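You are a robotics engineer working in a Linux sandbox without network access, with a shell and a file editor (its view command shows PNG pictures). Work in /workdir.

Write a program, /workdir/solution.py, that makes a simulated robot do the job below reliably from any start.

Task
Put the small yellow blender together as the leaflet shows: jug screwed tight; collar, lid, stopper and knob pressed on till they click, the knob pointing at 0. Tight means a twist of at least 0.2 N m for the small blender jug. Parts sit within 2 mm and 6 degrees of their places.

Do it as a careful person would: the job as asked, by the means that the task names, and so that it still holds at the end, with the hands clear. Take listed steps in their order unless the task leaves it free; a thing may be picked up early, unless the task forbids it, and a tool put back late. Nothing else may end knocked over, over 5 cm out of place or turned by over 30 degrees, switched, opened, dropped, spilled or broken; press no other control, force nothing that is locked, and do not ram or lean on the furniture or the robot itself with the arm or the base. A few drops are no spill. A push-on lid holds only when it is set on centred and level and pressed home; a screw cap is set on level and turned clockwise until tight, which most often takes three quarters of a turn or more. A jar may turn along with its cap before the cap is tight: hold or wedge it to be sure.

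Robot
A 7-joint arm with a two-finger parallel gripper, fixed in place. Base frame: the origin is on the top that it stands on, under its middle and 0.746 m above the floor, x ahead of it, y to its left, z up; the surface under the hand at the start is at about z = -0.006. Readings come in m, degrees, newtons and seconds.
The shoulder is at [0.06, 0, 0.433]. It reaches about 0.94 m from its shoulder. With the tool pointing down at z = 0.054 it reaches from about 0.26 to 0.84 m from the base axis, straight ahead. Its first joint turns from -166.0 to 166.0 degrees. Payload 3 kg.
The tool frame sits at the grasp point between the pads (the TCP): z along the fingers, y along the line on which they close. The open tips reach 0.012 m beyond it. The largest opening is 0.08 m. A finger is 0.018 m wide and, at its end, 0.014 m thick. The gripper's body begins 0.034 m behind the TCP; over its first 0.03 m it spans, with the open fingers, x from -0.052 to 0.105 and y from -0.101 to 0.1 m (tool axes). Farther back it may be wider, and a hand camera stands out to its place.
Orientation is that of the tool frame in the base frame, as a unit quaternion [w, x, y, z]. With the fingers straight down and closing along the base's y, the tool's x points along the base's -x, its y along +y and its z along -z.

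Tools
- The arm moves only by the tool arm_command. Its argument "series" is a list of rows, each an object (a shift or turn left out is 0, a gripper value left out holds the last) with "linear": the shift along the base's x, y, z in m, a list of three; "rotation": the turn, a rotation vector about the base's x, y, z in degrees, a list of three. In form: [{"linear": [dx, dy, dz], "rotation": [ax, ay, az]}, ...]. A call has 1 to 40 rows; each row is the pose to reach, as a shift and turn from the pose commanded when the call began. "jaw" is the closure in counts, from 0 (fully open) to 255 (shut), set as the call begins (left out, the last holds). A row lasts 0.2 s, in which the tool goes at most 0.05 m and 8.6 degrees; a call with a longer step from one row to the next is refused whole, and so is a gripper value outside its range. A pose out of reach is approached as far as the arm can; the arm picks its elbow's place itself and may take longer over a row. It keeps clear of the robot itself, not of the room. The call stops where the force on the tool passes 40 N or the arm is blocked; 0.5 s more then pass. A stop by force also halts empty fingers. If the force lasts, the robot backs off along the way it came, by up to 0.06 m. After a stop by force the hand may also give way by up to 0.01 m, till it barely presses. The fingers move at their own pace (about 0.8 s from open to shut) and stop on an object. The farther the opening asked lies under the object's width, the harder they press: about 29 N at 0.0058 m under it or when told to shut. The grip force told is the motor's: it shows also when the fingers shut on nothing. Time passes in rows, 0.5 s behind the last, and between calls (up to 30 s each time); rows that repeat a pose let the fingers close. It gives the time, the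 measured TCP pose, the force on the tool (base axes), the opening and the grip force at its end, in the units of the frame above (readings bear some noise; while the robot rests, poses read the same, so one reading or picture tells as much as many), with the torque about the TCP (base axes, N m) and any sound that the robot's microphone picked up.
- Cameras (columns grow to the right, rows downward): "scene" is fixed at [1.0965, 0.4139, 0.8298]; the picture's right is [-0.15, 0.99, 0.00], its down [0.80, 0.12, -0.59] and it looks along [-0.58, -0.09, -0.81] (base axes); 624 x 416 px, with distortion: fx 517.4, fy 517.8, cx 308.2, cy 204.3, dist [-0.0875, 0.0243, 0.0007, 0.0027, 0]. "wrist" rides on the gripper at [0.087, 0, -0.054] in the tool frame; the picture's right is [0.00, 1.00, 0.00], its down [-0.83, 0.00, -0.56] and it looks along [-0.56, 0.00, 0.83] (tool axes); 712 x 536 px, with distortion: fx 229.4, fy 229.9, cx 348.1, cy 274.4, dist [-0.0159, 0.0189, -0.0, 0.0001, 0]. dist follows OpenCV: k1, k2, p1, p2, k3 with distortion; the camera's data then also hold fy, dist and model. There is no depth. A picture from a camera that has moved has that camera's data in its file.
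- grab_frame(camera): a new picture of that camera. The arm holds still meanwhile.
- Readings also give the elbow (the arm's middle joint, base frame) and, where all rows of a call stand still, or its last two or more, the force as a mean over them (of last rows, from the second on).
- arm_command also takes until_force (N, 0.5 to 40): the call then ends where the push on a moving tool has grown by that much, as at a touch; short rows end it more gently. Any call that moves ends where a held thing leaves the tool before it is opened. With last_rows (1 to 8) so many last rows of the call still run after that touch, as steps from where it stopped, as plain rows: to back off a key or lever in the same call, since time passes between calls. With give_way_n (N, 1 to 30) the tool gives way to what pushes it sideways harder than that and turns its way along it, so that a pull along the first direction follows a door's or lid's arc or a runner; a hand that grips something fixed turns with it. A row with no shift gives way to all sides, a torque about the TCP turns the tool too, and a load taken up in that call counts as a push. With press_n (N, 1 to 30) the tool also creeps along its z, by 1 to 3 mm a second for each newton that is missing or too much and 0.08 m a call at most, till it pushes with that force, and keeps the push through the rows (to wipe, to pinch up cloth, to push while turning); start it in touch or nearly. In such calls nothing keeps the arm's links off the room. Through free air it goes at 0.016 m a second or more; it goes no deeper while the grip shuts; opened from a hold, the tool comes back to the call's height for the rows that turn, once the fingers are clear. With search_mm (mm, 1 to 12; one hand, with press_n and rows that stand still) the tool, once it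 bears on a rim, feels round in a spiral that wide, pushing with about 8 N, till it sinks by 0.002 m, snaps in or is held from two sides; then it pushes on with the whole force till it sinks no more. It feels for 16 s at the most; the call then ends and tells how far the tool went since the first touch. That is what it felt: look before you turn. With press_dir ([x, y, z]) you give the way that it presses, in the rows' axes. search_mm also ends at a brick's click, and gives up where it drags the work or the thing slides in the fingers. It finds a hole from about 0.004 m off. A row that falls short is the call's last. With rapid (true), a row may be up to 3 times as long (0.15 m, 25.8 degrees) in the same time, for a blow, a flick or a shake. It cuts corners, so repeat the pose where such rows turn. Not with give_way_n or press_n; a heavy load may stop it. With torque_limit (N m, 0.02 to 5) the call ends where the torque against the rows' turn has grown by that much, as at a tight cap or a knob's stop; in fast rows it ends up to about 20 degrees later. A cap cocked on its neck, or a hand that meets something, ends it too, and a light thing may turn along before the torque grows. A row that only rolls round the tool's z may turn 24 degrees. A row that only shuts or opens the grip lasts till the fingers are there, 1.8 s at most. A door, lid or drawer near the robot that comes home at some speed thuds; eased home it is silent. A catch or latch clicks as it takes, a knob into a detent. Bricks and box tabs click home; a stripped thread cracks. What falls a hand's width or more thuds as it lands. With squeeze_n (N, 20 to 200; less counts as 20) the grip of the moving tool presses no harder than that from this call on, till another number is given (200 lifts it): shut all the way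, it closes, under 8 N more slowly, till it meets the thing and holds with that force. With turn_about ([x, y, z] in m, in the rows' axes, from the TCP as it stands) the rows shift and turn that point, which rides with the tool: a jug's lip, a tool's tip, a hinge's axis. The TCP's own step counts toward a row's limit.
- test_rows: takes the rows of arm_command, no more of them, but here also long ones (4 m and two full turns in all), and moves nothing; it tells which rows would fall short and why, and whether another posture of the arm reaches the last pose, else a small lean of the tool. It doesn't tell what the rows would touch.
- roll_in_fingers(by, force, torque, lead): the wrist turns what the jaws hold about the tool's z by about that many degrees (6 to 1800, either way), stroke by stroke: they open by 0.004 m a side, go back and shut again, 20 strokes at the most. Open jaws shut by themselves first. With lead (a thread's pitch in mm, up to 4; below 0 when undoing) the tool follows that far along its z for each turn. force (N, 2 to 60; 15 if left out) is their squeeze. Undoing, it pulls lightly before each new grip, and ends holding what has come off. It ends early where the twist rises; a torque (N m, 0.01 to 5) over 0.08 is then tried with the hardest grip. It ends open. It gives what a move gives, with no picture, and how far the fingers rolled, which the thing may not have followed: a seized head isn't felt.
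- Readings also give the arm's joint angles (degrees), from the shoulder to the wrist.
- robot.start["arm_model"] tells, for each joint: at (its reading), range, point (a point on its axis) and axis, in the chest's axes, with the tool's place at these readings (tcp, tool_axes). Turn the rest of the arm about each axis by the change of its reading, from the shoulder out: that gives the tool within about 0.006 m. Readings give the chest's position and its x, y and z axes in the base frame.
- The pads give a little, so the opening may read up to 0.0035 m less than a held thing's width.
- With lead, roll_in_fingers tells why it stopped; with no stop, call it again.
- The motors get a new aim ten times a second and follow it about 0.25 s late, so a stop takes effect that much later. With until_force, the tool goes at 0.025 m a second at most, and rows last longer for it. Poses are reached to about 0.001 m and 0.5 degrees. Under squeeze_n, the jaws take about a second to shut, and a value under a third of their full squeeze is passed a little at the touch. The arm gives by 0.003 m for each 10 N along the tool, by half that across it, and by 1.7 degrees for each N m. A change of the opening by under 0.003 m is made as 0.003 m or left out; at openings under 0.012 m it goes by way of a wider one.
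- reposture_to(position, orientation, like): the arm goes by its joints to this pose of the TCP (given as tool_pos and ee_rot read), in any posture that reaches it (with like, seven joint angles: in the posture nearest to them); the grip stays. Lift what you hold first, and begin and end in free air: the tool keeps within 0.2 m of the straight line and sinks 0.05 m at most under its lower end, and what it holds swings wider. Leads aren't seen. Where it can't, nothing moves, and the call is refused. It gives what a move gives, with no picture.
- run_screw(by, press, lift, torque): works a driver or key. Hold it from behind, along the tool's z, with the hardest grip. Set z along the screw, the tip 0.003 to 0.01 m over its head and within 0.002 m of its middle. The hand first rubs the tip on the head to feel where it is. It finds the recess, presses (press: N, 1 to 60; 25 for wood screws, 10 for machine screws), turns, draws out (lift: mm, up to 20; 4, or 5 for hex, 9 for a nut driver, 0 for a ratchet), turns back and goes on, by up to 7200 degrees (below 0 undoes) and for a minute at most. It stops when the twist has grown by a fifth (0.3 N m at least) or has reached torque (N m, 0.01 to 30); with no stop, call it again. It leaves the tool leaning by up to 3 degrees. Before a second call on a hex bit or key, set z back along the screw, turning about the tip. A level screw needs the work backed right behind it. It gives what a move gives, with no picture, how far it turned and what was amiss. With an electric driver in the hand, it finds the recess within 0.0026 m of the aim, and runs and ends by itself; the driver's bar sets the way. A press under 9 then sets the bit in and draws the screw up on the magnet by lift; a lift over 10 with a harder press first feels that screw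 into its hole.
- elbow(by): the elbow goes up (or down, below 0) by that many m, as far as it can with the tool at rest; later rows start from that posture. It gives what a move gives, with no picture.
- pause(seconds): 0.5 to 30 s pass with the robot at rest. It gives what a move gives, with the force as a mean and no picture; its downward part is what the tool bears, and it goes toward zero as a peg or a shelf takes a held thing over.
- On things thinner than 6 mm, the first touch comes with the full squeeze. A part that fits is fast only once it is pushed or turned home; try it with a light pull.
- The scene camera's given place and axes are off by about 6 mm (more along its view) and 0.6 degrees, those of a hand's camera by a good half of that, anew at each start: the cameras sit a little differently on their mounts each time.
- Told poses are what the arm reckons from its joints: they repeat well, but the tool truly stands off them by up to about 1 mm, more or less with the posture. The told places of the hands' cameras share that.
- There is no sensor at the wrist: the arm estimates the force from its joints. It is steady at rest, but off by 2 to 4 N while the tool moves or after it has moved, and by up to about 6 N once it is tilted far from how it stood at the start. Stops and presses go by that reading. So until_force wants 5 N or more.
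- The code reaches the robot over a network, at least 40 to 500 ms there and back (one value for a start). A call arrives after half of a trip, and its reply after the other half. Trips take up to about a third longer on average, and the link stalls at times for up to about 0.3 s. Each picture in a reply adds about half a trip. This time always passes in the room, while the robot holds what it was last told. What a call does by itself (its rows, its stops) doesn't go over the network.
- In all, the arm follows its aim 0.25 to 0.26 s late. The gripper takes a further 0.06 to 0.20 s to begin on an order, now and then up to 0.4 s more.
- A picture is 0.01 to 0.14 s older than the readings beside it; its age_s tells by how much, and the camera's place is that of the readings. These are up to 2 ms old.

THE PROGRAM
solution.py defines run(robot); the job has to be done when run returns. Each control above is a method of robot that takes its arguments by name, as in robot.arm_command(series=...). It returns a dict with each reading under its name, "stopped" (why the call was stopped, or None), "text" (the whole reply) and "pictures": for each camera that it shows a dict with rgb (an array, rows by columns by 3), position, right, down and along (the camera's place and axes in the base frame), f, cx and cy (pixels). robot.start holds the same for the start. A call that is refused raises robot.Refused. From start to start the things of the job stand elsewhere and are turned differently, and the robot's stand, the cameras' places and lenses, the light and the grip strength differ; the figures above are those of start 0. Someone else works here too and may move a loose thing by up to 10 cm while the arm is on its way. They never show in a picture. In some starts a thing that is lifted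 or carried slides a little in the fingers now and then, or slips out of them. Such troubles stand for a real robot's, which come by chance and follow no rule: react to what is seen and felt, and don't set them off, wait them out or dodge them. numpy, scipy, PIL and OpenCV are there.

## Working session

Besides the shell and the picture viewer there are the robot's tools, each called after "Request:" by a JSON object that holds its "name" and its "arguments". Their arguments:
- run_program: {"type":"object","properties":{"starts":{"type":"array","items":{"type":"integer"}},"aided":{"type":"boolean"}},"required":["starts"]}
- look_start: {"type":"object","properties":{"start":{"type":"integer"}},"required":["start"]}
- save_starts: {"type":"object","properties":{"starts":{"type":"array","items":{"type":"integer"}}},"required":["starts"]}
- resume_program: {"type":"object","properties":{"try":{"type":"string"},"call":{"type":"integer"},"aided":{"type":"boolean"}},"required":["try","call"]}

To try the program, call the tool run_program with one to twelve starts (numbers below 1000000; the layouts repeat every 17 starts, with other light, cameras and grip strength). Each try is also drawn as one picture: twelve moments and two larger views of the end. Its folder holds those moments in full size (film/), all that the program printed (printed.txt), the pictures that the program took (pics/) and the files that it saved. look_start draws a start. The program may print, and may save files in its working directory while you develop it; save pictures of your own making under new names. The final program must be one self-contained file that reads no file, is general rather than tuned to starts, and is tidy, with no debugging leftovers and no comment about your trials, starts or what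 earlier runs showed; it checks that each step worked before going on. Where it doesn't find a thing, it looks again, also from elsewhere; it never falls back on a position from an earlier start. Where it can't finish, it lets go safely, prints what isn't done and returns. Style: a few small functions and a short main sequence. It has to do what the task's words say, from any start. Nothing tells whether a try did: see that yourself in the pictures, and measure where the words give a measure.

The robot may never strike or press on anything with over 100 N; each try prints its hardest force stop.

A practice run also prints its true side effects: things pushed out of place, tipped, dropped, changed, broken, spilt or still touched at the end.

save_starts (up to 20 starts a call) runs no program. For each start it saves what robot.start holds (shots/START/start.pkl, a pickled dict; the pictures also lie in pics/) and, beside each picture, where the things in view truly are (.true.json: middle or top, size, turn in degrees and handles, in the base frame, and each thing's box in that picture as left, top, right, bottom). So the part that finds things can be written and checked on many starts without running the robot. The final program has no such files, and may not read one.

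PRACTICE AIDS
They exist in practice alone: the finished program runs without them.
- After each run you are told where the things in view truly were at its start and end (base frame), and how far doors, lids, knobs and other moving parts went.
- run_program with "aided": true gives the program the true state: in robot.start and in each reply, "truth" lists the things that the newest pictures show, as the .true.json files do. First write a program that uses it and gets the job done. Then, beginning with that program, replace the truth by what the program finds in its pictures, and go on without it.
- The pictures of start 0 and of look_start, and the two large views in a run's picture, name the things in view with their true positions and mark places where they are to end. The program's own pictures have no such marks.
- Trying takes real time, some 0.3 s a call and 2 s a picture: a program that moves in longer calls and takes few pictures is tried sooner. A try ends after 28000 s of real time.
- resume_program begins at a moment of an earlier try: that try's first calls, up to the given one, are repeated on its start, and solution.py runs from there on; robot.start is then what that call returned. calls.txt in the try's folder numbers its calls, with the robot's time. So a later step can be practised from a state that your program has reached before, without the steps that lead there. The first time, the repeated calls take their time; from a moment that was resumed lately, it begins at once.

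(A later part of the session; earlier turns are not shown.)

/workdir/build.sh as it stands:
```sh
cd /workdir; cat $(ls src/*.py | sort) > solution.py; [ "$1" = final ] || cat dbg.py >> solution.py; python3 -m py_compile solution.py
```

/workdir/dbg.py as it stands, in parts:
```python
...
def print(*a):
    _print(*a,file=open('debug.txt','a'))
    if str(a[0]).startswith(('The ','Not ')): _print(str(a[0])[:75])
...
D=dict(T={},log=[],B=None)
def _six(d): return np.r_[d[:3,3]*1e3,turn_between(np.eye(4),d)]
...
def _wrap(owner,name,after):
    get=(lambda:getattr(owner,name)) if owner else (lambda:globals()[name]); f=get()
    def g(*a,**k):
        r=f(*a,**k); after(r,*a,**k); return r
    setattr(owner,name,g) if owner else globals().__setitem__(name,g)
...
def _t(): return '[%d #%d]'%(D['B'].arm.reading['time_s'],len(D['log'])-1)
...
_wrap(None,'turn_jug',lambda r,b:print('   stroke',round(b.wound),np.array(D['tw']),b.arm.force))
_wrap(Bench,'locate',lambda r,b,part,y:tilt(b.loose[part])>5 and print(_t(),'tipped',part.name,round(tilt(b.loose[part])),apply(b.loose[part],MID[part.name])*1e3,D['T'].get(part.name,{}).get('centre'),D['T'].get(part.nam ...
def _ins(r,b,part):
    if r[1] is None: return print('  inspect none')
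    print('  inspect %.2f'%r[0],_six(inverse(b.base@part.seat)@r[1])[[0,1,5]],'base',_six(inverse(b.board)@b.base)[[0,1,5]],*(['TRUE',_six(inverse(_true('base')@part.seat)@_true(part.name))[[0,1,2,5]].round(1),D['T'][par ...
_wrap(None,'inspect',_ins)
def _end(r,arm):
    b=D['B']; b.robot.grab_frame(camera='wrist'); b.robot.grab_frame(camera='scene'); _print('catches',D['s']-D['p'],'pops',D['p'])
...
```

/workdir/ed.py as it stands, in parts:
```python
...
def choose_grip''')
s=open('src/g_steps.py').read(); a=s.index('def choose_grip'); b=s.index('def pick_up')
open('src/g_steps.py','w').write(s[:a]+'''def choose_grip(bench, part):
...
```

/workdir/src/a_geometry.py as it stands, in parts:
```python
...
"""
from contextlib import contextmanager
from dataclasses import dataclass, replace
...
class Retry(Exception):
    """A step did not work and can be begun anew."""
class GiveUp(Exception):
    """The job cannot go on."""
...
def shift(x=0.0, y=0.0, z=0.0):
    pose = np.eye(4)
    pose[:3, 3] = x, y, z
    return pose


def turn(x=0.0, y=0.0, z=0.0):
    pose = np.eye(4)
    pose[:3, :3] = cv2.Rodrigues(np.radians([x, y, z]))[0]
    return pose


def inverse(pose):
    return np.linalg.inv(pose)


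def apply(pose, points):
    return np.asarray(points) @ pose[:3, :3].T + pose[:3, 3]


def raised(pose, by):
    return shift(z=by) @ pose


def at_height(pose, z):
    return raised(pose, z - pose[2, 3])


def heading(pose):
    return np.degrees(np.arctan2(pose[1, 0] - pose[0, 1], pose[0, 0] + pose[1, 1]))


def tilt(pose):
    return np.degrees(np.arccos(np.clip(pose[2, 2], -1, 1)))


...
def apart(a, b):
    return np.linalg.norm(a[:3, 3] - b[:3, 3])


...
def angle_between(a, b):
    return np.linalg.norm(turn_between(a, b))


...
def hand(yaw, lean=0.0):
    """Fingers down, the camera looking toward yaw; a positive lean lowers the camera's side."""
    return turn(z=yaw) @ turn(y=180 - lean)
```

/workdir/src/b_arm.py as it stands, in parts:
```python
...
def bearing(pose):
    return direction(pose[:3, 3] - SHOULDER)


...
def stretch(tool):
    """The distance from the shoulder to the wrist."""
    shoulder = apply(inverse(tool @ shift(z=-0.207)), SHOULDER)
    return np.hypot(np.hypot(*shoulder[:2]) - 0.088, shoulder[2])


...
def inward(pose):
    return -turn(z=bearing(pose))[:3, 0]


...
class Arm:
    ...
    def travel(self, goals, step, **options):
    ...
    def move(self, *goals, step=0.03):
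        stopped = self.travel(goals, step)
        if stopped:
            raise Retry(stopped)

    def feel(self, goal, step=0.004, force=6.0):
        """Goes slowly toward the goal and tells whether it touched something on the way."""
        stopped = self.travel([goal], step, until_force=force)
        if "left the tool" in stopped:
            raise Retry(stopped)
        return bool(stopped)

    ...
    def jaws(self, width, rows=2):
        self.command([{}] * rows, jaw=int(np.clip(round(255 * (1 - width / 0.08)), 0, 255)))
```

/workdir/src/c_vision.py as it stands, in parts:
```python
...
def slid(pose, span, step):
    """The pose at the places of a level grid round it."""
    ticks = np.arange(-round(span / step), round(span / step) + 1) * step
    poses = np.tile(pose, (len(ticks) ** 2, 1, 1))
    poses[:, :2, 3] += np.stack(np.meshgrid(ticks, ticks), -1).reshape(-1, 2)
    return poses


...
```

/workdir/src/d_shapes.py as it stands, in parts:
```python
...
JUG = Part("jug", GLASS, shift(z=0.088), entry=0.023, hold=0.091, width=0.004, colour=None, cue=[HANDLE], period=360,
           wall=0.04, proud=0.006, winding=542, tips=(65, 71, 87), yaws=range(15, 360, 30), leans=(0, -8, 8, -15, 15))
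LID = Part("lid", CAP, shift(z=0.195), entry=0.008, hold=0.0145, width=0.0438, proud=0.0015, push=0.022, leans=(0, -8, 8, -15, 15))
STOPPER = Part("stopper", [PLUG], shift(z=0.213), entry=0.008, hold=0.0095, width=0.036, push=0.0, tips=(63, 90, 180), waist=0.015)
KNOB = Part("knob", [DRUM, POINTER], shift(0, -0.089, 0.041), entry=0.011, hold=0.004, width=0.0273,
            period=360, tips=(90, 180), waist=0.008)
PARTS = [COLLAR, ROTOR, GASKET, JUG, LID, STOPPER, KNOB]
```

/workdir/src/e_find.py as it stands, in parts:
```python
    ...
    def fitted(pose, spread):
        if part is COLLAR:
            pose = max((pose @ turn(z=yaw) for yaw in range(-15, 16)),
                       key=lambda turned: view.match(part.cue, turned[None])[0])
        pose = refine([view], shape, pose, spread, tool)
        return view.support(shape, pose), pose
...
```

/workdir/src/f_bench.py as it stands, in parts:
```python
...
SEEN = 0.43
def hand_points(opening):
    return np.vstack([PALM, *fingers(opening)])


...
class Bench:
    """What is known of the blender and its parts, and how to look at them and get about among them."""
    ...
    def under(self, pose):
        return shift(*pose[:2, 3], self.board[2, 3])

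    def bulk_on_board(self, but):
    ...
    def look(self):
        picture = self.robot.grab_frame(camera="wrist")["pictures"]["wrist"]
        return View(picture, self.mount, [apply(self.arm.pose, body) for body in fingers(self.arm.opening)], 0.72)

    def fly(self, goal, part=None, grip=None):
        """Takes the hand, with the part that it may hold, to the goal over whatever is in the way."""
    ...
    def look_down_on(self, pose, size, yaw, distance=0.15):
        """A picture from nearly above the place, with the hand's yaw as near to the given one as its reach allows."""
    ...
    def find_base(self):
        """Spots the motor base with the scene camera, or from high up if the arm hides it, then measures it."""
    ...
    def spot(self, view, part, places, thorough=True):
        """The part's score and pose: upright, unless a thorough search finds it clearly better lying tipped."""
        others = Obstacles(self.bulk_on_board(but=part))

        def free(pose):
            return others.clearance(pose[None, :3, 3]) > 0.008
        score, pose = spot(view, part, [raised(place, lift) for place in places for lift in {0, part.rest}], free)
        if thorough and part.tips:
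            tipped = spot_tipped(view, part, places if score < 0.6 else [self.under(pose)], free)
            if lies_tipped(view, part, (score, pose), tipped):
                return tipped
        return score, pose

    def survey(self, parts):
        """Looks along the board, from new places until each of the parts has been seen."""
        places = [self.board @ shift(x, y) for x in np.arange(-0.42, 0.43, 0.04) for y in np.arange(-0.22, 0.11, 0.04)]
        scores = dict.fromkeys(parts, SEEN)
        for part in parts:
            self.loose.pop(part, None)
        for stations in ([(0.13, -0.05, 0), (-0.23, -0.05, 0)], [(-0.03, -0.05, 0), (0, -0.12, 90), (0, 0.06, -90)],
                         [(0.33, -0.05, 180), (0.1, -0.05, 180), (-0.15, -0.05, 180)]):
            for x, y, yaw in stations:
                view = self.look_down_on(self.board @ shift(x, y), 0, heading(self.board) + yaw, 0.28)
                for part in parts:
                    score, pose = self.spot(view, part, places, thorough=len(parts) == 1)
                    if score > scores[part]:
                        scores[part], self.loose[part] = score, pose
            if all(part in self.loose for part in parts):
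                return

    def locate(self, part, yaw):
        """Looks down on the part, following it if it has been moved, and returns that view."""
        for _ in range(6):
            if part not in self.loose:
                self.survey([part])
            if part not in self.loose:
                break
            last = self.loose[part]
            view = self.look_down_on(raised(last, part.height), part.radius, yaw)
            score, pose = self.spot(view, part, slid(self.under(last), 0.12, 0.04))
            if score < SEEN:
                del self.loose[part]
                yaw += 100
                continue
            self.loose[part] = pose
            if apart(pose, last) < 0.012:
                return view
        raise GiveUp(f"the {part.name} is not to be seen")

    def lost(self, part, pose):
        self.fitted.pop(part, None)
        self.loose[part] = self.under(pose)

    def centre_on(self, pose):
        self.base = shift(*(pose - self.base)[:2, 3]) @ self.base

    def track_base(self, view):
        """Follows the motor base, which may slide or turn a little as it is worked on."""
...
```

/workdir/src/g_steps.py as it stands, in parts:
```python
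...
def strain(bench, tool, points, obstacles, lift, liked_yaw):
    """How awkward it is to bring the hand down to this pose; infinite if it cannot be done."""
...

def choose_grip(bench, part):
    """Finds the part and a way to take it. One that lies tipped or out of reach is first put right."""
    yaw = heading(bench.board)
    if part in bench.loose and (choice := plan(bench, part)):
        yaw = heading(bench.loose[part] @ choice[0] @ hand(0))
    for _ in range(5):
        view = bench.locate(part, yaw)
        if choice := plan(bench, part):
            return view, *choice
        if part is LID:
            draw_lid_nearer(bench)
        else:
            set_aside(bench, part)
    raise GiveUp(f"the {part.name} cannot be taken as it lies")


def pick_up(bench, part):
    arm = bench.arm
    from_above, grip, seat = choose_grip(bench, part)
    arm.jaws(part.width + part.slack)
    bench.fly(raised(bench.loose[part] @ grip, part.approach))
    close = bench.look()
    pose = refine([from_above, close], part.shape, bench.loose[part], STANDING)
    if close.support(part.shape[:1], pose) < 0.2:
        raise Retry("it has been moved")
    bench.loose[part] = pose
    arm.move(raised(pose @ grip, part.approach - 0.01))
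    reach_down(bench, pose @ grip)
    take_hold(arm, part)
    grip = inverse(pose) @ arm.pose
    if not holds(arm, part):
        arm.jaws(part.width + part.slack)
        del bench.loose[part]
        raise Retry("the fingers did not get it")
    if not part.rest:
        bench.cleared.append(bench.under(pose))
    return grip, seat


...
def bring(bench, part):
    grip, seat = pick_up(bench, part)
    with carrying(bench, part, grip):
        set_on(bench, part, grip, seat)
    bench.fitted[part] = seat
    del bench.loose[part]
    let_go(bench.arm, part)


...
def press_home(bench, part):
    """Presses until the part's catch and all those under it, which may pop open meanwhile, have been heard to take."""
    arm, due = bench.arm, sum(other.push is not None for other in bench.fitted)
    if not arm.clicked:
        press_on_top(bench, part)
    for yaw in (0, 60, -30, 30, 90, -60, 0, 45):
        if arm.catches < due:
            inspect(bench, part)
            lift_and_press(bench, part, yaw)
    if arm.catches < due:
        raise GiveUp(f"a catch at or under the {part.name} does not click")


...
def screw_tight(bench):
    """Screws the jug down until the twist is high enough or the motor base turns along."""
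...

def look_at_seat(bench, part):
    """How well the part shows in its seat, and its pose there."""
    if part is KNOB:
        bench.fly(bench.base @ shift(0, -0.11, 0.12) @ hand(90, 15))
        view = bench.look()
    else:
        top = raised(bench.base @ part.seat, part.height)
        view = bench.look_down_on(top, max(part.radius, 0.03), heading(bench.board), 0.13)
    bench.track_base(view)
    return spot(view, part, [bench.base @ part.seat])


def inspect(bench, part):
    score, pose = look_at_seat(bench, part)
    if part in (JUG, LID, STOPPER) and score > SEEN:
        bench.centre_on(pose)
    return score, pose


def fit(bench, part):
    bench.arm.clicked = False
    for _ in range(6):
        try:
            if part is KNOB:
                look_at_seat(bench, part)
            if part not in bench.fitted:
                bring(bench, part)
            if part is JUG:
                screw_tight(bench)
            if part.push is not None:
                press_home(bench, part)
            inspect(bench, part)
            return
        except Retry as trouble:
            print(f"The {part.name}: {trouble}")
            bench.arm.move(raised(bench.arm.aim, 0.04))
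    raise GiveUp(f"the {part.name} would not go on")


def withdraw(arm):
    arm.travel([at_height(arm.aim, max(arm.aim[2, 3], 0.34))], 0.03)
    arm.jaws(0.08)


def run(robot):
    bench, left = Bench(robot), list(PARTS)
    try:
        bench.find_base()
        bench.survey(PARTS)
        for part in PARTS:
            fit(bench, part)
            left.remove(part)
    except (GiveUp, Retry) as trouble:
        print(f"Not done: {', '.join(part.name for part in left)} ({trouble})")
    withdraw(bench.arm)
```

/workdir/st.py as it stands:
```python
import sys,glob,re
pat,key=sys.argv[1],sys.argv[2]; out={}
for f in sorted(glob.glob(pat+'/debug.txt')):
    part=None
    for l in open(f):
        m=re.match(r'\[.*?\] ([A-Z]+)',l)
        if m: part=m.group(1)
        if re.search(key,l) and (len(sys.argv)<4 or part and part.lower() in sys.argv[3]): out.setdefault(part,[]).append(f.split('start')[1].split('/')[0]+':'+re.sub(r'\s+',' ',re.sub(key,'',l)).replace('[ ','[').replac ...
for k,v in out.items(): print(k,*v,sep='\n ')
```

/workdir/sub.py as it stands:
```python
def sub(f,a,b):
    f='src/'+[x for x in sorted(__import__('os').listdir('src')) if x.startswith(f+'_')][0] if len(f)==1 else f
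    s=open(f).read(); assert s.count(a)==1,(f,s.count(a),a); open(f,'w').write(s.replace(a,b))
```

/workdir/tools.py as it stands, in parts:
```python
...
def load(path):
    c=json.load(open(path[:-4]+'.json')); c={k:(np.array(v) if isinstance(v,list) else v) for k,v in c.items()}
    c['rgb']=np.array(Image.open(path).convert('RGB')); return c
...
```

Request:
{"name": "resume_program", "arguments": {"try": "041_start34", "call": 212}}

```text
start 34: the program ran to its end; ended at 544 s after 19 calls; force stops 0; side effects: none; picture: runs/057_start34/film.png
truly, at the start (base frame, m): yellow motor base middle [0.469, 0.314, 0.046], turned 44.0 degrees; steel rotor middle [0.346, 0.082, 0.023], turned 44.0 degrees; rubber gasket middle [0.298, 0.202, 0.013], turned 44.0 degrees; screw collar middle [0.418, 0.151, 0.019], turned 56.0 degrees; small blender jug middle [0.572, 0.452, 0.062], turned 64.0 degrees; small jug lid middle [0.691, 0.544, 0.017], turned 44.0 degrees; white stopper middle [0.715, 0.42, 0.016], turned 44.0 degrees; speed knob middle [0.643, 0.35, 0.013], turned 94.0 degrees; blue drying board middle [0.483, 0.299, 0.004], turned 44.0 degrees
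truly, at the end (base frame, m): yellow motor base middle [0.469, 0.314, 0.046], turned 44.0 degrees; steel rotor middle [0.45, 0.335, 0.096], turned 42.0 degrees; rubber gasket middle [0.448, 0.335, 0.09], turned 34.0 degrees; screw collar middle [0.449, 0.335, 0.091], turned 42.0 degrees; small blender jug middle [0.433, 0.321, 0.149], turned 42.0 degrees; small jug lid middle [0.449, 0.335, 0.212], turned 45.0 degrees; white stopper middle [0.449, 0.335, 0.228], turned 30.0 degrees; speed knob middle [0.427, 0.163, 0.013], turned 77.0 degrees; blue drying board middle [0.483, 0.299, 0.004], turned 44.0 degrees; small blender leaflet middle [0.351, 0.554, 0.127], turned 47.0 degrees
catches 3 pops 0
```

```bash
cd /workdir && cut -c1-260 runs/057*/debug.txt | grep -v press | head -30
```

```text
16 [710.6 426.7 118.6] [2.1 0.2 0.4] 
2 [710.6 426.7 118.7] [2.1 0.4 0.2] 
8 [710.  348.7  70.6] [1.7 0.8 1.3] 
14 [709.8 348.9  20.5] [ 1.4 -0.7  1.2] 
2 [709.9 349.   20.6] [0.6 0.2 0.8] 
4 [709.6 348.9  40.6] [ 0.3  0.7 -1.4] 
36 [419.4 150.3  50.5] [ 0.6  1.9 -1.1] 
11 [421.7 153.   43.5] [ 1.1  0.6 -2.1] stopped in row 5: the arm was blocked (forearm on something outside); the commanded pose is now the measured one
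  touch h 39.1 short 22.8 [2.43 2.92]
   far touch stopped in row 5: the arm was blocked (forearm on something outside); the commanded pose is now the measured one [ 1.1  0.6 -2.1] [58.3, 40.9, -20.7, 139.0, 83.8, 13.5, -101.5]
2 [421.5 152.8  43.3] [ 0.7  1.1 -1.3] 
7 [420.9 152.6  92.5] [ 2.1  0.3 -0.2] 
11 [475.  204.  211.5] [ 1.5 -1.2  2.4] 
5 [482.4 216.3 226.4] [ 1.8 -0.6  0.9] 
5 [482.2 216.3 340.2] [ 0.9  0.  -0.5] 
2 [482.3 216.2 340.1] [ 0.8  0.1 -0.7] 
```

```bash
cd /workdir && cat > e1.py <<'E'
from sub import sub
sub('g','''        leaning_out = max(-inward(tool) @ tool[:3, 2], 0)
        return (40 * wrist_room - 8 * leaning_out - 10 * abs(stretch(tool) - 0.5)
                - strain(bench, tool, np.vstack([hand_points(width), *load]), obstacles, 0.05, bearing(tool) + 45))''','''        outward, sideways, _ = tool[:3, 2] @ turn(z=bearing(tool))[:3, :3]
        return (40 * wrist_room - 12 * np.hypot(max(outward, 0), sideways) - 10 * max(stretch(tool), 0.55)
                - strain(bench, tool, np.vstack([hand_points(width), *load]), obstacles, 0.05, bearing(tool) + 45))''')
E
python3 e1.py; python3 st.py 'runs/041*' inspect | cut -c1-330
```

```text
COLLAR
 13: 0.56 [-0.37 -0.05 0.23] base [-0.13 0.16 0.04] T [-0. 0.2 -0.5 0.] 0 
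 14: 0.57 [-0.37 -0.67 0.23] base [0.07 -0.05 0.03] T [-0.3 -0.2 -0.5 -0.] 0 
 15: 0.46 [-0.64 -0.49 0.28] base [0.01 0.21 -0.09] T [0.1 0.1 -0.5 -0.] 0 
 16: 0.61 [-0.46 -0.69 -0.02] base [-0.05 0.22 0.08] T [0.1 0.1 -0.5 -0.] 0 
 34: 0.51 [-0.43 0.6 0.2] base [0.08 -0.07 0.] T [-0.5 0.7 -0.5 0.] 0 
 35: 0.47 [-0.29 -0.99 -0.43] base [-0. -0.22 0.01] T [0.5 0.7 0.5 0.] 0 
 36: 0.55 [-0.47 0.49 0.91] base [0.08 -0.13 -0.05] T [0. 0.2 0.5 1.] 0 
 41: 0.41 [-0.94 -0.18 0.86] base [-0.28 0.04 -0.01] T [-0. 0.2 0.5 0.] 0 
ROTOR
 13: 0.63 [0.31 -0.52 -0.37] base [0.09 0.1 -0.01] T [0.8 0.7 -0.5 -3.] 0 
 14: 0.68 [0.31 0.05 0.23] base [-0.03 -0.15 -0.09] T [-1.2 0.4 -0.5 -0.] 0 
 15: 0.73 [0.12 -0.11 -0.09] base [0.15 -0.06 -0.14] T [0.1 0.1 -0.5 -1.] 0 
 16: 0.82 [0.58 0.07 0.18] base [-0.19 0.17 0.] T [0.7 0.8 -0.5 -1.] 0 
 34: 0.76 [0.8 -0.37 -0.3] base [0.07 -0.34 0.02] T [0.2 -0. -0.5 0.] 0 
 35: 0.64 [0.58 -0.11 0.1] base [0. -0.3 0.01] T [1.2 -0. 0.5 1.] 0 
 36: 0.86 [0.29 -1.12 0.14] base [0.09 0.08 -0.02] T [0.4 -1.2 0.5 -1.] 0 
 41: 0.74 [-0.32 0.09 0.49] base [-0.3 -0.02 0.02] T [-0. 0.2 0.5 0.] 0 
GASKET
 13: 0.77 [0.26 -0.86 0.28] base [0.12 0.13 -0.05] T [0.5 -0.7 -0.3 0.] 0 
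 14: 0.72 [-0.06 -1.09 -4.23] base [0.01 -0.26 -0.] T [-0.9 -1. -0.3 -2.] 0 
 15: 0.73 [0.3 -1. -3.34] base [0.06 0.1 -0.12] T [0.8 -0.6 -0.3 -1.] 0 
 16: 0.70 [-0.31 -0.91 -1.93] base [0.01 -0.1 0.01] T [-0.6 -0.7 -0.3 1.] 0 
 34: 0.68 [-0.65 -0.14 -1.9] base [0.02 0.07 0.03] T [-1.2 -0. -0.3 -8.] 0 
 35: 0.65 [0.03 -0.88 -0.62] base [0.08 -0.07 -0.] T [0.5 -0.7 -0.3 3.] 0 
 36: 0.69 [-0.3 -1.17 -4.54] base [0.02 0.02 -0.05] T [0.4 -1.2 -0.3 -2.] 0 
 41: 0.70 [-0.63 -0.3 -0.26] base [-0.09 0.1 0.03] T [-0.9 -0.4 0.7 -6.] 0 
JUG
 13: 0.83 [0. -0. -3.14] base [-0.13 0.21 -1.05] T [-0.7 -0.7 -1. -1.] 0 
 14: 0.85 [0. 0. -3.48] base [-0.25 0.22 -0.81] T [-0.6 0. -1. -2.] 0 
 15: 0.85 [0. 0. 0.34] base [0.37 0.49 -0.17] T [-0.9 -0.3 0. 1.] 0 
 16: 0.85 [-0. -0. -2.41] base [-0.91 -0.03 0.73] T [-1.7 -0. -1. -0.] 0 
 34: 0.90 [0. -0. -3.3] base [0.3 0.04 0.14] T [-1.5 0.4 -1. -2.] 0 
 35: 0.87 [0. -0. 4.03] base [-1.26 0.16 -1.89] T [-0.8 0. 0. -1.] 0 
 36: 0.88 [0. -0. -3.54] base [0.16 0.41 0.05] T [-0.6 0.7 0. -3.] 0 
 41: 0.89 [-0. -0. -3.22] base [-0.19 0.54 -0.69] T [-0.8 0.1 0. -2.] 0 
LID
 13: 0.98 [0. -0. -0.08] base [-0.1 0.42 -1.73] T [0. -0.7 0.5 6.] 0 
 14: 0.99 [0. 0. 0.04] base [-0.26 -0.06 -0.55] T [-0.3 -0.2 -0.5 -7.] 0 
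 15: 0.98 [-0. 0. -0.11] base [0.17 0.11 -0.6] T [0.1 0.1 -0.5 -1.] 0 
 16: 0.97 [0. 0. -0.28] base [-1.1 -0.03 -0.17] T [-0.7 0.7 0.5 7.] 0 
 34: 0.98 [0. -0. -0.53] base [0.1 -0.01 -0.25] T [0.2 -0. -0.5 0.] 0 
 35: 0.97 [0. -0. 1.06] base [-1.42 0.08 -2.08] T [0.2 -0. 0.5 -6.] 0 
 36: 0.97 [0. 0. 0.94] base [0.01 0.5 -0.62] T [0. 0.2 -0.5 1.] 0 
 41: 0.98 [0. 0. -0.27] base [-0.53 0.4 -0.53] T [-0. 0.2 0.5 0.] 0 
STOPPER
 13: 1.00 [0.53 0.1 -0.39] base [-0.29 0.32 -1.46] T [0. -0.7 0. -12.] 0 
 14: 1.00 [8.21 4.34 -6.02] base [-8.38 -4.31 -0.67] T [-0.3 -0.2 -1. -13.] 0 
 15: 1.00 [0.16 0.1 0.35] base [-0.04 0.33 -0.44] T [0.1 0.1 -1. -14.] 0 
 16: 1.00 [-0.9 3.85 0.] base [0.2 -3.86 -0.12] T [-0.7 0.7 0. 167.] 0 
 34: 1.00 [-0.02 4.1 0.3] base [0.48 -4.1 -0.47] T [0.2 -0. -1. -15.] 0 
 35: 1.00 [-0.85 3.4 -2.15] base [-0.77 -3.39 -2.03] T [0.2 -0. -1. -15.] 0 
 36: 1.00 [-0.52 -0.06 1.35] base [0.57 0.54 -0.66] T [0. 0.2 -1. -16.] 0 
 41: 1.00 [-0.43 -0.28 -1.57] base [0.28 0.73 -0.42] T [-0. 0.2 0. 1.] 0 
KNOB
 13: 0.83 [-0.09 0.22 0.83] base [-0.5 -0.67 -2.03] T [0.1 -0.7 -1. 0.] 0 
 14: 0.71 [0.05 -0.03 0.41] base [-0.66 -0.81 -0.33] T [-0.9 -0.2 -1. -0.] 0 
 15: 0.63 [1.69 -0.4 1.33] base [-1.02 -0.61 -0.72] T [-0.7 -0.3 -1. -1.] 0 
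 16: 0.71 [-0.05 -0.1 -1.06] base [-0.17 -0.38 0.01] T [-0.1 0.5 -1. -0.] 0 
 35: 0.53 [-0.05 -0.38 0.43] base [-1.23 -0.39 -1.84] T [0.3 -0.1 0. 0.] 0 
 36: 0.78 [0.2 -0.07 2.96] base [-1.72 -1.32 -2.5] T [-0.3 -0.4 -1. 1.] 0 
 41: 0.75 [-0.03 -0.12 0.85] base [-0.03 -0.04 -0.32] T [-0.3 0.3 0. 0.] 0 
```

```bash
cd /workdir && for d in runs/0[2-4]*; do [ -f $d/debug.txt ] && grep -H -E "left the tool|slipped" $d/debug.txt | cut -c6-110; done; ls -d runs/0[2-4]*/debug.txt | wc -l; python3 - <<'E'
import json,glob
f=sorted(glob.glob('/workdir/shots/*/pics/*scene*.true.json'))[0]
for t in (lambda x: x if isinstance(x,list) else x.get('things',x))(json.load(open(f))):
    if 'board' in t['name'] or 'base' in t['name']: print(t)
E
```

```text
020_start0/debug.txt:The rotor: stopped in row 16: the held thing left the tool; the commanded pose is no
020_start1/debug.txt:The collar: stopped in row 4: the held thing left the tool; the commanded pose is no
020_start5/debug.txt:The collar: stopped in row 4: the held thing left the tool; the commanded pose is no
020_start5/debug.txt:The rotor: stopped in row 9: the held thing left the tool; the commanded pose is now
020_start6/debug.txt:The rotor: stopped in row 9: the held thing left the tool; the commanded pose is now
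020_start7/debug.txt:The lid: stopped in row 28: the held thing left the tool; the commanded pose is now 
032_start10/debug.txt:The collar: stopped in row 4: the held thing left the tool; the commanded pose is n
032_start4/debug.txt:The rotor: stopped in row 7: the held thing left the tool; the commanded pose is now
032_start6/debug.txt:The lid: stopped in row 4: the held thing left the tool; the commanded pose is now t
032_start6/debug.txt:The lid: stopped in row 3: the held thing left the tool; the commanded pose is now t
032_start6/debug.txt:The lid: stopped in row 4: the held thing left the tool; the commanded pose is now t
032_start7/debug.txt:The collar: stopped in row 4: the held thing left the tool; the commanded pose is no
037_start20/debug.txt:The collar: stopped in row 4: the held thing left the tool; the commanded pose is n
037_start29/debug.txt:The jug: stopped in row 16: the held thing left the tool; the commanded pose is now
037_start29/debug.txt:The stopper: stopped in row 21: the held thing left the tool; the commanded pose is
037_start6/debug.txt:The rotor: stopped in row 14: the held thing left the tool; the commanded pose is no
041_start16/debug.txt:The collar: stopped in row 8: the held thing left the tool; the commanded pose is n
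041_start16/debug.txt:The stopper: stopped in row 21: the held thing left the tool; the commanded pose is
33
{'name': 'yellow motor base', 'centre': [0.469, 0.314, 0.046], 'size': [0.12, 0.178, 0.083], 'yaw': 44.0, 'tilt': 0, 'foot_top_z': [0.004, 0.087], 'box': [256, 136, 351, 220]}
{'name': 'blue drying board', 'centre': [0.483, 0.299, 0.004], 'size': [0.84, 0.3, 0.019], 'yaw': 44.0, 'tilt': 0, 'foot_top_z': [-0.006, 0.013], 'box': [143, 71, 501, 411]}
```

```bash
cd /workdir && cat > e1.py <<'E'
from sub import sub
sub('f','''        return shift(*pose[:2, 3], self.board[2, 3])
''','''        """The place under the pose, on the board or on the table beside it."""
        x, y, _ = apply(inverse(self.board), pose[:3, 3])
        return shift(*pose[:2, 3], self.board[2, 3] - (0 if abs(x) < 0.42 and -0.2 < y < 0.1 else 0.01))
''')
sub('f','''        score, pose = spot(view, part, [raised(place, lift)''','''        places = [self.under(place) for place in places]
        score, pose = spot(view, part, [raised(place, lift)''')
sub('f','''slid(self.under(last), 0.12, 0.04))''','''slid(last, 0.12, 0.04))''')
sub('f','''np.arange(-0.22, 0.11, 0.04)''','''np.arange(-0.3, 0.11, 0.04)''')
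sub('f','''and returns that view."""''','''and returns that view or None."""''')
sub('f','''        raise GiveUp(f"the {part.name} is not to be seen")
''','''        return None
''')
sub('g','''        view = bench.locate(part, yaw)
''','''        view = bench.locate(part, yaw) or find_on_base(bench, part)
''')
s=open('src/g_steps.py').read()
a=s.index('def look_at_seat'); 
s=s[:a]+'''def fit(bench, part):
    arm = bench.arm
    arm.clicked = False
    for _ in range(7):
        try:
            if part is KNOB:
                look_at_seat(bench, part)
            if part not in bench.fitted:
                bring(bench, part)
            if part is JUG:
                screw_tight(bench)
            if part.push is not None:
                press_home(bench, part)
            return check_seated(bench, part)
        except Retry as trouble:
            print(f"The {part.name}: {trouble}")
            arm.travel([raised(arm.aim, 0.04)], 0.02)
    raise GiveUp(f"the {part.name} would not go on")


def withdraw(bench):
    """Sets down what the hand may still hold and takes the hand clear."""
    arm = bench.arm
    with suppress(Retry):
        if arm.gripping:
            arm.feel(at_height(arm.aim, bench.board[2, 3]))
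            arm.jaws(arm.opening + 0.014)
    with suppress(Retry):
        arm.move(at_height(arm.aim, max(arm.aim[2, 3], 0.34)))
        arm.jaws(0.08)


def run(robot):
    bench, left = Bench(robot), list(PARTS)
    try:
        bench.find_base()
        bench.survey(PARTS)
        for part in PARTS:
            fit(bench, part)
            left.remove(part)
    except (GiveUp, Retry) as trouble:
        print(f"Not done: {', '.join(part.name for part in left)} ({trouble})")
    withdraw(bench)
'''
open('src/g_steps.py','w').write(s)
sub('a','import contextmanager','import contextmanager, suppress')
sub('g','''            inspect(bench, part)
            lift''','''            check_seated(bench, part)
            lift''')
sub('g','''    bench.fitted[part] = seat
    del''','''    bench.fitted[part], bench.wound = seat, 0.0
    del''')
sub('g','''def choose_grip(''','''def look_at_seat(bench, part, side=0):
    if part is KNOB:
        bench.fly(bench.base @ shift(side / 6000, -0.11, 0.12) @ hand(90, 15))
        view = bench.look()
    else:
        top = raised(bench.base @ part.seat, part.height)
        view = bench.look_down_on(top, max(part.radius, 0.03), heading(bench.board) + side, 0.13)
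    bench.track_base(view)
    return view


def check_seated(bench, part):
    """Looks, if need be from several sides, whether the part is in its seat. The knob has to point at 0."""
    for side in (0, 180, -90):
        score, pose = spot(look_at_seat(bench, part, side), part, [bench.base @ part.seat])
        if score > 0.3 and (part is not KNOB or angle_between(pose, bench.base) < 6):
            if part in (JUG, LID, STOPPER):
                bench.centre_on(pose)
            return
    if part is KNOB:
        raise GiveUp("the knob is not seen to point at 0")
    bench.lost(part, bench.base)
    raise Retry("it is not in its seat")


def find_on_base(bench, part):
    """Looks for a part that is not on the board: it may have slipped onto its seat, or into it."""
    view, seat = look_at_seat(bench, part), bench.base @ part.seat
    score, pose = spot(view, part, [seat, raised(seat, part.entry)])
    if score < SEEN:
        raise GiveUp(f"the {part.name} is not to be seen")
    if part is not KNOB and apart(pose, seat) < 0.003:
        bench.fitted[part] = part.seat
        bench.loose.pop(part, None)
        raise Retry("it has slipped into its seat")
    bench.loose[part] = pose
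    return view


def choose_grip(''')
sub('g','''    if not part.rest:
        bench.cleared''','''    if not part.rest and apart(pose, bench.under(pose)) < 0.005:
        bench.cleared''')
s=open('dbg.py').read()
a=s.index('def _ins'); b=s.index('def _end')
s=s[:a]+'''def _ins(r,view,part,places,free=None):
    import sys
    if sys._getframe(2).f_code.co_name not in('check_seated','find_on_base'): return
    b=D['B']
    if r[1] is None: return print('  inspect none')
    print('  inspect %.2f'%r[0],_six(inverse(b.base@part.seat)@r[1])[[0,1,5]],'base',_six(inverse(b.board)@b.base)[[0,1,5]])
_wrap(None,'spot',_ins)
_wrap(Bench,'spot',lambda r,b,v,part,pl,thorough=True:thorough and r[1] is not None and print('  spot',_t(),part.name,'%.2f'%r[0],(inverse(b.board)@r[1])[:3,3]*1e3,round(tilt(r[1]))))
'''+s[b:]
s='\n'.join(l for l in s.split('\n') if not l.startswith("_wrap(Bench,'locate'"))
open('dbg.py','w').write(s)
E
python3 e1.py; bash build.sh
```

```text
(no output)
```

Request:
{"name": "run_program", "arguments": {"starts": [100,101,102,103,104,105,106,107,108,109,110,111]}}

```text
start 100: the program ran to its end; ended at 612 s after 263 calls; force stops 0; side effects: none; picture: runs/058_start100/film.png
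truly, at the start (base frame, m): yellow motor base middle [0.48, 0.294, 0.051], turned 41.0 degrees; steel rotor middle [0.344, 0.069, 0.029], turned 41.0 degrees; rubber gasket middle [0.304, 0.193, 0.019], turned 41.0 degrees; screw collar middle [0.42, 0.135, 0.025], turned 53.0 degrees; small blender jug middle [0.591, 0.426, 0.067], turned 61.0 degrees; small jug lid middle [0.716, 0.511, 0.023], turned 41.0 degrees; white stopper middle [0.732, 0.386, 0.021], turned 41.0 degrees; speed knob middle [0.656, 0.32, 0.018], turned 91.0 degrees
truly, at the end (base frame, m): yellow motor base middle [0.479, 0.294, 0.051], turned 39.0 degrees; steel rotor middle [0.461, 0.316, 0.102], turned 28.0 degrees; rubber gasket middle [0.462, 0.316, 0.096], turned 36.0 degrees; screw collar middle [0.461, 0.316, 0.097], turned 37.0 degrees; small blender jug middle [0.445, 0.303, 0.155], turned 39.0 degrees; small jug lid middle [0.461, 0.316, 0.218], turned 39.0 degrees; white stopper middle [0.461, 0.316, 0.234], turned 27.0 degrees; speed knob middle [0.517, 0.247, 0.059], turned 39.0 degrees; blue drying board middle [0.494, 0.279, 0.009], turned 41.0 degrees
The collar: stopped in row 5: the held thing left the tool; the commanded p
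catches 4 pops 3

start 101: the program ran to its end; ended at 578 s after 258 calls; force stops 0; side effects: none; picture: runs/058_start101/film.png
truly, at the start (base frame, m): yellow motor base middle [0.488, 0.317, 0.042], turned 41.0 degrees; steel rotor middle [0.354, 0.091, 0.02], turned 41.0 degrees; rubber gasket middle [0.312, 0.214, 0.01], turned 41.0 degrees; screw collar middle [0.429, 0.157, 0.016], turned 53.0 degrees; small blender jug middle [0.598, 0.45, 0.058], turned 61.0 degrees; small jug lid middle [0.722, 0.535, 0.014], turned 41.0 degrees; white stopper middle [0.739, 0.41, 0.012], turned 41.0 degrees; speed knob middle [0.664, 0.344, 0.009], turned 91.0 degrees
truly, at the end (base frame, m): yellow motor base middle [0.487, 0.315, 0.042], turned 40.0 degrees; steel rotor middle [0.468, 0.337, 0.093], turned 33.0 degrees; rubber gasket middle [0.467, 0.337, 0.087], turned 38.0 degrees; screw collar middle [0.468, 0.337, 0.088], turned 39.0 degrees; small blender jug middle [0.452, 0.324, 0.146], turned 40.0 degrees; small jug lid middle [0.468, 0.337, 0.209], turned 36.0 degrees; white stopper middle [0.468, 0.337, 0.225], turned 25.0 degrees; speed knob middle [0.526, 0.269, 0.05], turned 49.0 degrees; blue drying board middle [0.502, 0.301, 0.0], turned 41.0 degrees
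The rotor: stopped in row 4: the held thing left the tool; the commanded po
Not done: knob (the knob is not seen to point at 0)
catches 4 pops 1

start 102: the program ran to its end; ended at 517 s after 231 calls; force stops 0; side effects: none; picture: runs/058_start102/film.png
truly, at the start (base frame, m): yellow motor base middle [0.469, 0.314, 0.045], turned 44.0 degrees; steel rotor middle [0.346, 0.081, 0.022], turned 44.0 degrees; rubber gasket middle [0.298, 0.202, 0.012], turned 44.0 degrees; screw collar middle [0.418, 0.151, 0.018], turned 56.0 degrees; small blender jug middle [0.572, 0.452, 0.061], turned 64.0 degrees; small jug lid middle [0.692, 0.544, 0.016], turned 44.0 degrees; white stopper middle [0.715, 0.42, 0.015], turned 44.0 degrees; speed knob middle [0.643, 0.35, 0.012], turned 94.0 degrees; blue drying board middle [0.483, 0.299, 0.003], turned 44.0 degrees
truly, at the end (base frame, m): yellow motor base middle [0.469, 0.314, 0.045], turned 44.0 degrees; steel rotor middle [0.448, 0.336, 0.095], turned 40.0 degrees; rubber gasket middle [0.448, 0.336, 0.089], turned 46.0 degrees; screw collar middle [0.448, 0.335, 0.09], turned 42.0 degrees; small blender jug middle [0.434, 0.32, 0.148], turned 46.0 degrees; small jug lid middle [0.448, 0.335, 0.211], turned 44.0 degrees; white stopper middle [0.448, 0.335, 0.227], turned 30.0 degrees; speed knob middle [0.51, 0.271, 0.052], turned 44.0 degrees; blue drying board middle [0.483, 0.299, 0.003], turned 44.0 degrees; small blender leaflet middle [0.351, 0.554, 0.126], turned 47.0 degrees
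catches 4 pops 2

start 103: the program ran to its end; ended at 594 s after 277 calls; force stops 0; side effects: none; picture: runs/058_start103/film.png
truly, at the start (base frame, m): yellow motor base middle [0.457, 0.33, 0.045], turned 46.0 degrees; steel rotor middle [0.34, 0.095, 0.023], turned 46.0 degrees; rubber gasket middle [0.289, 0.215, 0.012], turned 46.0 degrees; screw collar middle [0.41, 0.166, 0.019], turned 58.0 degrees; small blender jug middle [0.557, 0.471, 0.061], turned 66.0 degrees; small jug lid middle [0.674, 0.565, 0.017], turned 46.0 degrees; white stopper middle [0.7, 0.442, 0.015], turned 46.0 degrees; speed knob middle [0.63, 0.37, 0.012], turned 96.0 degrees; blue drying board middle [0.472, 0.316, 0.003], turned 46.0 degrees
truly, at the end (base frame, m): yellow motor base middle [0.456, 0.33, 0.045], turned 45.0 degrees; steel rotor middle [0.436, 0.351, 0.096], turned 44.0 degrees; rubber gasket middle [0.436, 0.35, 0.09], turned 41.0 degrees; screw collar middle [0.436, 0.351, 0.091], turned 43.0 degrees; small blender jug middle [0.421, 0.337, 0.149], turned 43.0 degrees; small jug lid middle [0.436, 0.351, 0.212], turned 48.0 degrees; white stopper middle [0.436, 0.351, 0.228], turned 33.0 degrees; speed knob middle [0.499, 0.288, 0.053], turned 47.0 degrees; blue drying board middle [0.472, 0.316, 0.003], turned 46.0 degrees; small blender leaflet middle [0.227, 0.507, 0.126], turned 47.0 degrees
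The collar: stopped in row 4: the held thing left the tool; the commanded p
The rotor: stopped in row 4: the held thing left the tool; the commanded po
catches 4 pops 1

start 104: the program ran to its end; ended at 566 s after 256 calls; force stops 0; side effects: none; picture: runs/058_start104/film.png
truly, at the start (base frame, m): yellow motor base middle [0.545, 0.206, 0.045], turned 31.0 degrees; steel rotor middle [0.373, 0.008, 0.023], turned 31.0 degrees; rubber gasket middle [0.354, 0.136, 0.012], turned 31.0 degrees; screw collar middle [0.458, 0.059, 0.019], turned 43.0 degrees; small blender jug middle [0.678, 0.317, 0.061], turned 51.0 degrees; small jug lid middle [0.815, 0.378, 0.017], turned 31.0 degrees; white stopper middle [0.809, 0.252, 0.015], turned 31.0 degrees; speed knob middle [0.723, 0.201, 0.012], turned 81.0 degrees; small blender leaflet middle [0.455, 0.517, 0.126], turned 44.0 degrees; blue drying board middle [0.556, 0.188, 0.003], turned 31.0 degrees
truly, at the end (base frame, m): yellow motor base middle [0.544, 0.206, 0.045], turned 30.0 degrees; steel rotor middle [0.529, 0.231, 0.096], turned 28.0 degrees; rubber gasket middle [0.53, 0.232, 0.089], turned 30.0 degrees; screw collar middle [0.53, 0.231, 0.091], turned 28.0 degrees; small blender jug middle [0.512, 0.22, 0.149], turned 30.0 degrees; small jug lid middle [0.53, 0.231, 0.212], turned 32.0 degrees; white stopper middle [0.53, 0.231, 0.227], turned 28.0 degrees; speed knob middle [0.574, 0.153, 0.053], turned 30.0 degrees; blue drying board middle [0.556, 0.188, 0.003], turned 31.0 degrees
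The stopper: it has been moved
catches 4 pops 1

start 105: the program ran to its end; ended at 590 s after 257 calls; force stops 1, the hardest at 40 N; side effects: none; picture: runs/058_start105/film.png
truly, at the start (base frame, m): yellow motor base middle [0.478, 0.31, 0.043], turned 40.0 degrees; steel rotor middle [0.339, 0.087, 0.021], turned 40.0 degrees; rubber gasket middle [0.3, 0.211, 0.01], turned 40.0 degrees; screw collar middle [0.415, 0.151, 0.017], turned 52.0 degrees; small blender jug middle [0.591, 0.441, 0.059], turned 60.0 degrees; small jug lid middle [0.717, 0.523, 0.015], turned 40.0 degrees; white stopper middle [0.731, 0.398, 0.013], turned 40.0 degrees; speed knob middle [0.654, 0.333, 0.01], turned 90.0 degrees
truly, at the end (base frame, m): yellow motor base middle [0.476, 0.308, 0.043], turned 40.0 degrees; steel rotor middle [0.457, 0.332, 0.094], turned 34.0 degrees; rubber gasket middle [0.457, 0.331, 0.087], turned 39.0 degrees; screw collar middle [0.457, 0.331, 0.089], turned 39.0 degrees; small blender jug middle [0.442, 0.318, 0.147], turned 40.0 degrees; small jug lid middle [0.457, 0.331, 0.21], turned 35.0 degrees; white stopper middle [0.457, 0.331, 0.225], turned 28.0 degrees; speed knob middle [0.514, 0.263, 0.051], turned 40.0 degrees; blue drying board middle [0.491, 0.294, 0.001], turned 40.0 degrees; small blender leaflet middle [0.264, 0.499, 0.124], turned 35.0 degrees
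catches 4 pops 1

start 106: the program ran to its end; ended at 625 s after 252 calls; force stops 0; side effects: none; picture: runs/058_start106/film.png
truly, at the start (base frame, m): yellow motor base middle [0.46, 0.324, 0.045], turned 42.0 degrees; steel rotor middle [0.33, 0.095, 0.022], turned 42.0 degrees; rubber gasket middle [0.286, 0.218, 0.012], turned 42.0 degrees; screw collar middle [0.404, 0.163, 0.018], turned 54.0 degrees; small blender jug middle [0.568, 0.459, 0.061], turned 62.0 degrees; small jug lid middle [0.69, 0.546, 0.016], turned 42.0 degrees; white stopper middle [0.709, 0.422, 0.015], turned 42.0 degrees; speed knob middle [0.635, 0.354, 0.012], turned 92.0 degrees; small blender leaflet middle [0.178, 0.491, 0.126], turned 25.0 degrees; blue drying board middle [0.474, 0.308, 0.003], turned 42.0 degrees
truly, at the end (base frame, m): yellow motor base middle [0.459, 0.323, 0.045], turned 41.0 degrees; steel rotor middle [0.44, 0.345, 0.095], turned 37.0 degrees; rubber gasket middle [0.441, 0.346, 0.089], turned 35.0 degrees; screw collar middle [0.44, 0.345, 0.09], turned 39.0 degrees; small blender jug middle [0.425, 0.332, 0.149], turned 41.0 degrees; small jug lid middle [0.44, 0.345, 0.211], turned 40.0 degrees; white stopper middle [0.44, 0.345, 0.227], turned 16.0 degrees; speed knob middle [0.499, 0.278, 0.052], turned 41.0 degrees; blue drying board middle [0.474, 0.308, 0.003], turned 42.0 degrees
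The knob: it has been moved
catches 4 pops 1

start 107: the program ran to its end; ended at 521 s after 245 calls; force stops 0; side effects: none; picture: runs/058_start107/film.png
truly, at the start (base frame, m): yellow motor base middle [0.436, 0.35, 0.048], turned 46.0 degrees; steel rotor middle [0.32, 0.114, 0.026], turned 46.0 degrees; rubber gasket middle [0.269, 0.234, 0.016], turned 46.0 degrees; screw collar middle [0.39, 0.186, 0.022], turned 58.0 degrees; small blender jug middle [0.535, 0.492, 0.064], turned 66.0 degrees; small jug lid middle [0.651, 0.587, 0.02], turned 46.0 degrees; white stopper middle [0.678, 0.464, 0.018], turned 46.0 degrees; speed knob middle [0.609, 0.392, 0.015], turned 96.0 degrees; small blender leaflet middle [0.207, 0.547, 0.13], turned 59.0 degrees
truly, at the end (base frame, m): yellow motor base middle [0.436, 0.35, 0.048], turned 46.0 degrees; steel rotor middle [0.414, 0.371, 0.099], turned 41.0 degrees; rubber gasket middle [0.415, 0.37, 0.093], turned 47.0 degrees; screw collar middle [0.414, 0.37, 0.094], turned 46.0 degrees; small blender jug middle [0.401, 0.355, 0.152], turned 48.0 degrees; small jug lid middle [0.414, 0.37, 0.215], turned 46.0 degrees; white stopper middle [0.414, 0.37, 0.231], turned 52.0 degrees; speed knob middle [0.478, 0.308, 0.056], turned 57.0 degrees; blue drying board middle [0.451, 0.336, 0.006], turned 46.0 degrees
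Not done: knob (the knob is not seen to point at 0)
catches 4 pops 1

start 108: the program ran to its end; ended at 508 s after 231 calls; force stops 0; side effects: none; picture: runs/058_start108/film.png
truly, at the start (base frame, m): yellow motor base middle [0.53, 0.189, 0.044], turned 30.0 degrees; steel rotor middle [0.354, -0.007, 0.022], turned 30.0 degrees; rubber gasket middle [0.337, 0.122, 0.011], turned 30.0 degrees; screw collar middle [0.441, 0.044, 0.018], turned 42.0 degrees; small blender jug middle [0.664, 0.298, 0.06], turned 50.0 degrees; small jug lid middle [0.802, 0.358, 0.016], turned 30.0 degrees; white stopper middle [0.794, 0.232, 0.014], turned 30.0 degrees; speed knob middle [0.708, 0.181, 0.011], turned 80.0 degrees; small blender leaflet middle [0.395, 0.418, 0.125], turned 26.0 degrees; blue drying board middle [0.54, 0.171, 0.002], turned 30.0 degrees
truly, at the end (base frame, m): yellow motor base middle [0.527, 0.188, 0.044], turned 27.0 degrees; steel rotor middle [0.514, 0.214, 0.095], turned 24.0 degrees; rubber gasket middle [0.515, 0.214, 0.089], turned 26.0 degrees; screw collar middle [0.514, 0.214, 0.09], turned 25.0 degrees; small blender jug middle [0.496, 0.204, 0.148], turned 28.0 degrees; small jug lid middle [0.514, 0.214, 0.211], turned 25.0 degrees; white stopper middle [0.514, 0.214, 0.226], turned 29.0 degrees; speed knob middle [0.555, 0.135, 0.052], turned 31.0 degrees; blue drying board middle [0.54, 0.171, 0.002], turned 30.0 degrees; small blender leaflet middle [0.395, 0.418, 0.125], turned 26.0 degrees
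catches 4 pops 3

start 109: the program ran to its end; ended at 578 s after 250 calls; force stops 0; side effects: none; picture: runs/058_start109/film.png
truly, at the start (base frame, m): yellow motor base middle [0.44, -0.34, 0.048], turned -31.0 degrees; steel rotor middle [0.184, -0.283, 0.025], turned -31.0 degrees; rubber gasket middle [0.288, -0.205, 0.015], turned -31.0 degrees; screw collar middle [0.27, -0.334, 0.021], turned -19.0 degrees; small blender jug middle [0.601, -0.404, 0.064], turned -11.0 degrees; small jug lid middle [0.72, -0.496, 0.019], turned -31.0 degrees; white stopper middle [0.606, -0.55, 0.018], turned -31.0 degrees; speed knob middle [0.52, -0.499, 0.015], turned 19.0 degrees; small blender leaflet middle [0.557, -0.076, 0.129], turned -43.0 degrees
truly, at the end (base frame, m): yellow motor base middle [0.439, -0.339, 0.048], turned -32.0 degrees; steel rotor middle [0.455, -0.315, 0.098], turned -35.0 degrees; rubber gasket middle [0.454, -0.315, 0.092], turned -34.0 degrees; screw collar middle [0.454, -0.315, 0.093], turned -34.0 degrees; small blender jug middle [0.437, -0.304, 0.152], turned -31.0 degrees; small jug lid middle [0.454, -0.315, 0.214], turned 150.0 degrees; white stopper middle [0.454, -0.315, 0.23], turned -21.0 degrees; speed knob middle [0.407, -0.39, 0.055], turned -29.0 degrees; blue drying board middle [0.43, -0.358, 0.006], turned -31.0 degrees; small blender leaflet middle [0.557, -0.076, 0.129], turned -43.0 degrees
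The collar: stopped in row 6: the held thing left the tool; the commanded p
The lid: stopped in row 20: the held thing left the tool; the commanded pos
catches 4 pops 2

start 110: the program ran to its end; ended at 535 s after 243 calls; force stops 0; side effects: none; picture: runs/058_start110/film.png
truly, at the start (base frame, m): yellow motor base middle [0.433, 0.366, 0.048], turned 49.0 degrees; steel rotor middle [0.329, 0.125, 0.025], turned 49.0 degrees; rubber gasket middle [0.272, 0.242, 0.015], turned 49.0 degrees; screw collar middle [0.395, 0.2, 0.021], turned 61.0 degrees; small blender jug middle [0.525, 0.512, 0.064], turned 69.0 degrees; small jug lid middle [0.637, 0.612, 0.019], turned 49.0 degrees; white stopper middle [0.67, 0.491, 0.018], turned 49.0 degrees; speed knob middle [0.604, 0.415, 0.015], turned 99.0 degrees; small blender leaflet middle [0.199, 0.585, 0.129], turned 58.0 degrees; blue drying board middle [0.449, 0.352, 0.006], turned 49.0 degrees
truly, at the end (base frame, m): yellow motor base middle [0.433, 0.366, 0.048], turned 48.0 degrees; steel rotor middle [0.41, 0.385, 0.098], turned 51.0 degrees; rubber gasket middle [0.411, 0.385, 0.092], turned 40.0 degrees; screw collar middle [0.411, 0.384, 0.093], turned 47.0 degrees; small blender jug middle [0.398, 0.369, 0.151], turned 49.0 degrees; small jug lid middle [0.411, 0.384, 0.214], turned 50.0 degrees; white stopper middle [0.411, 0.384, 0.23], turned 34.0 degrees; speed knob middle [0.478, 0.326, 0.055], turned 65.0 degrees; blue drying board middle [0.449, 0.352, 0.006], turned 49.0 degrees
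Not done: knob (the knob is not seen to point at 0)
catches 4 pops 1

start 111: the program ran to its end; ended at 570 s after 244 calls; force stops 0; side effects: none; picture: runs/058_start111/film.png
truly, at the start (base frame, m): yellow motor base middle [0.416, 0.386, 0.048], turned 53.0 degrees; steel rotor middle [0.329, 0.138, 0.025], turned 53.0 degrees; rubber gasket middle [0.264, 0.251, 0.015], turned 53.0 degrees; screw collar middle [0.39, 0.218, 0.021], turned 65.0 degrees; small blender jug middle [0.499, 0.538, 0.064], turned 73.0 degrees; small jug lid middle [0.604, 0.646, 0.019], turned 53.0 degrees; white stopper middle [0.644, 0.527, 0.018], turned 53.0 degrees; speed knob middle [0.584, 0.447, 0.015], turned 103.0 degrees
truly, at the end (base frame, m): yellow motor base middle [0.416, 0.387, 0.048], turned 53.0 degrees; steel rotor middle [0.393, 0.405, 0.098], turned 43.0 degrees; rubber gasket middle [0.393, 0.405, 0.092], turned 44.0 degrees; screw collar middle [0.393, 0.404, 0.093], turned 51.0 degrees; small blender jug middle [0.382, 0.387, 0.152], turned 59.0 degrees; small jug lid middle [0.393, 0.404, 0.215], turned 53.0 degrees; white stopper middle [0.393, 0.404, 0.23], turned 22.0 degrees; speed knob middle [0.464, 0.35, 0.055], turned 53.0 degrees; blue drying board middle [0.433, 0.374, 0.006], turned 53.0 degrees; small blender leaflet middle [0.215, 0.583, 0.129], turned 57.0 degrees
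catches 4 pops 1
```

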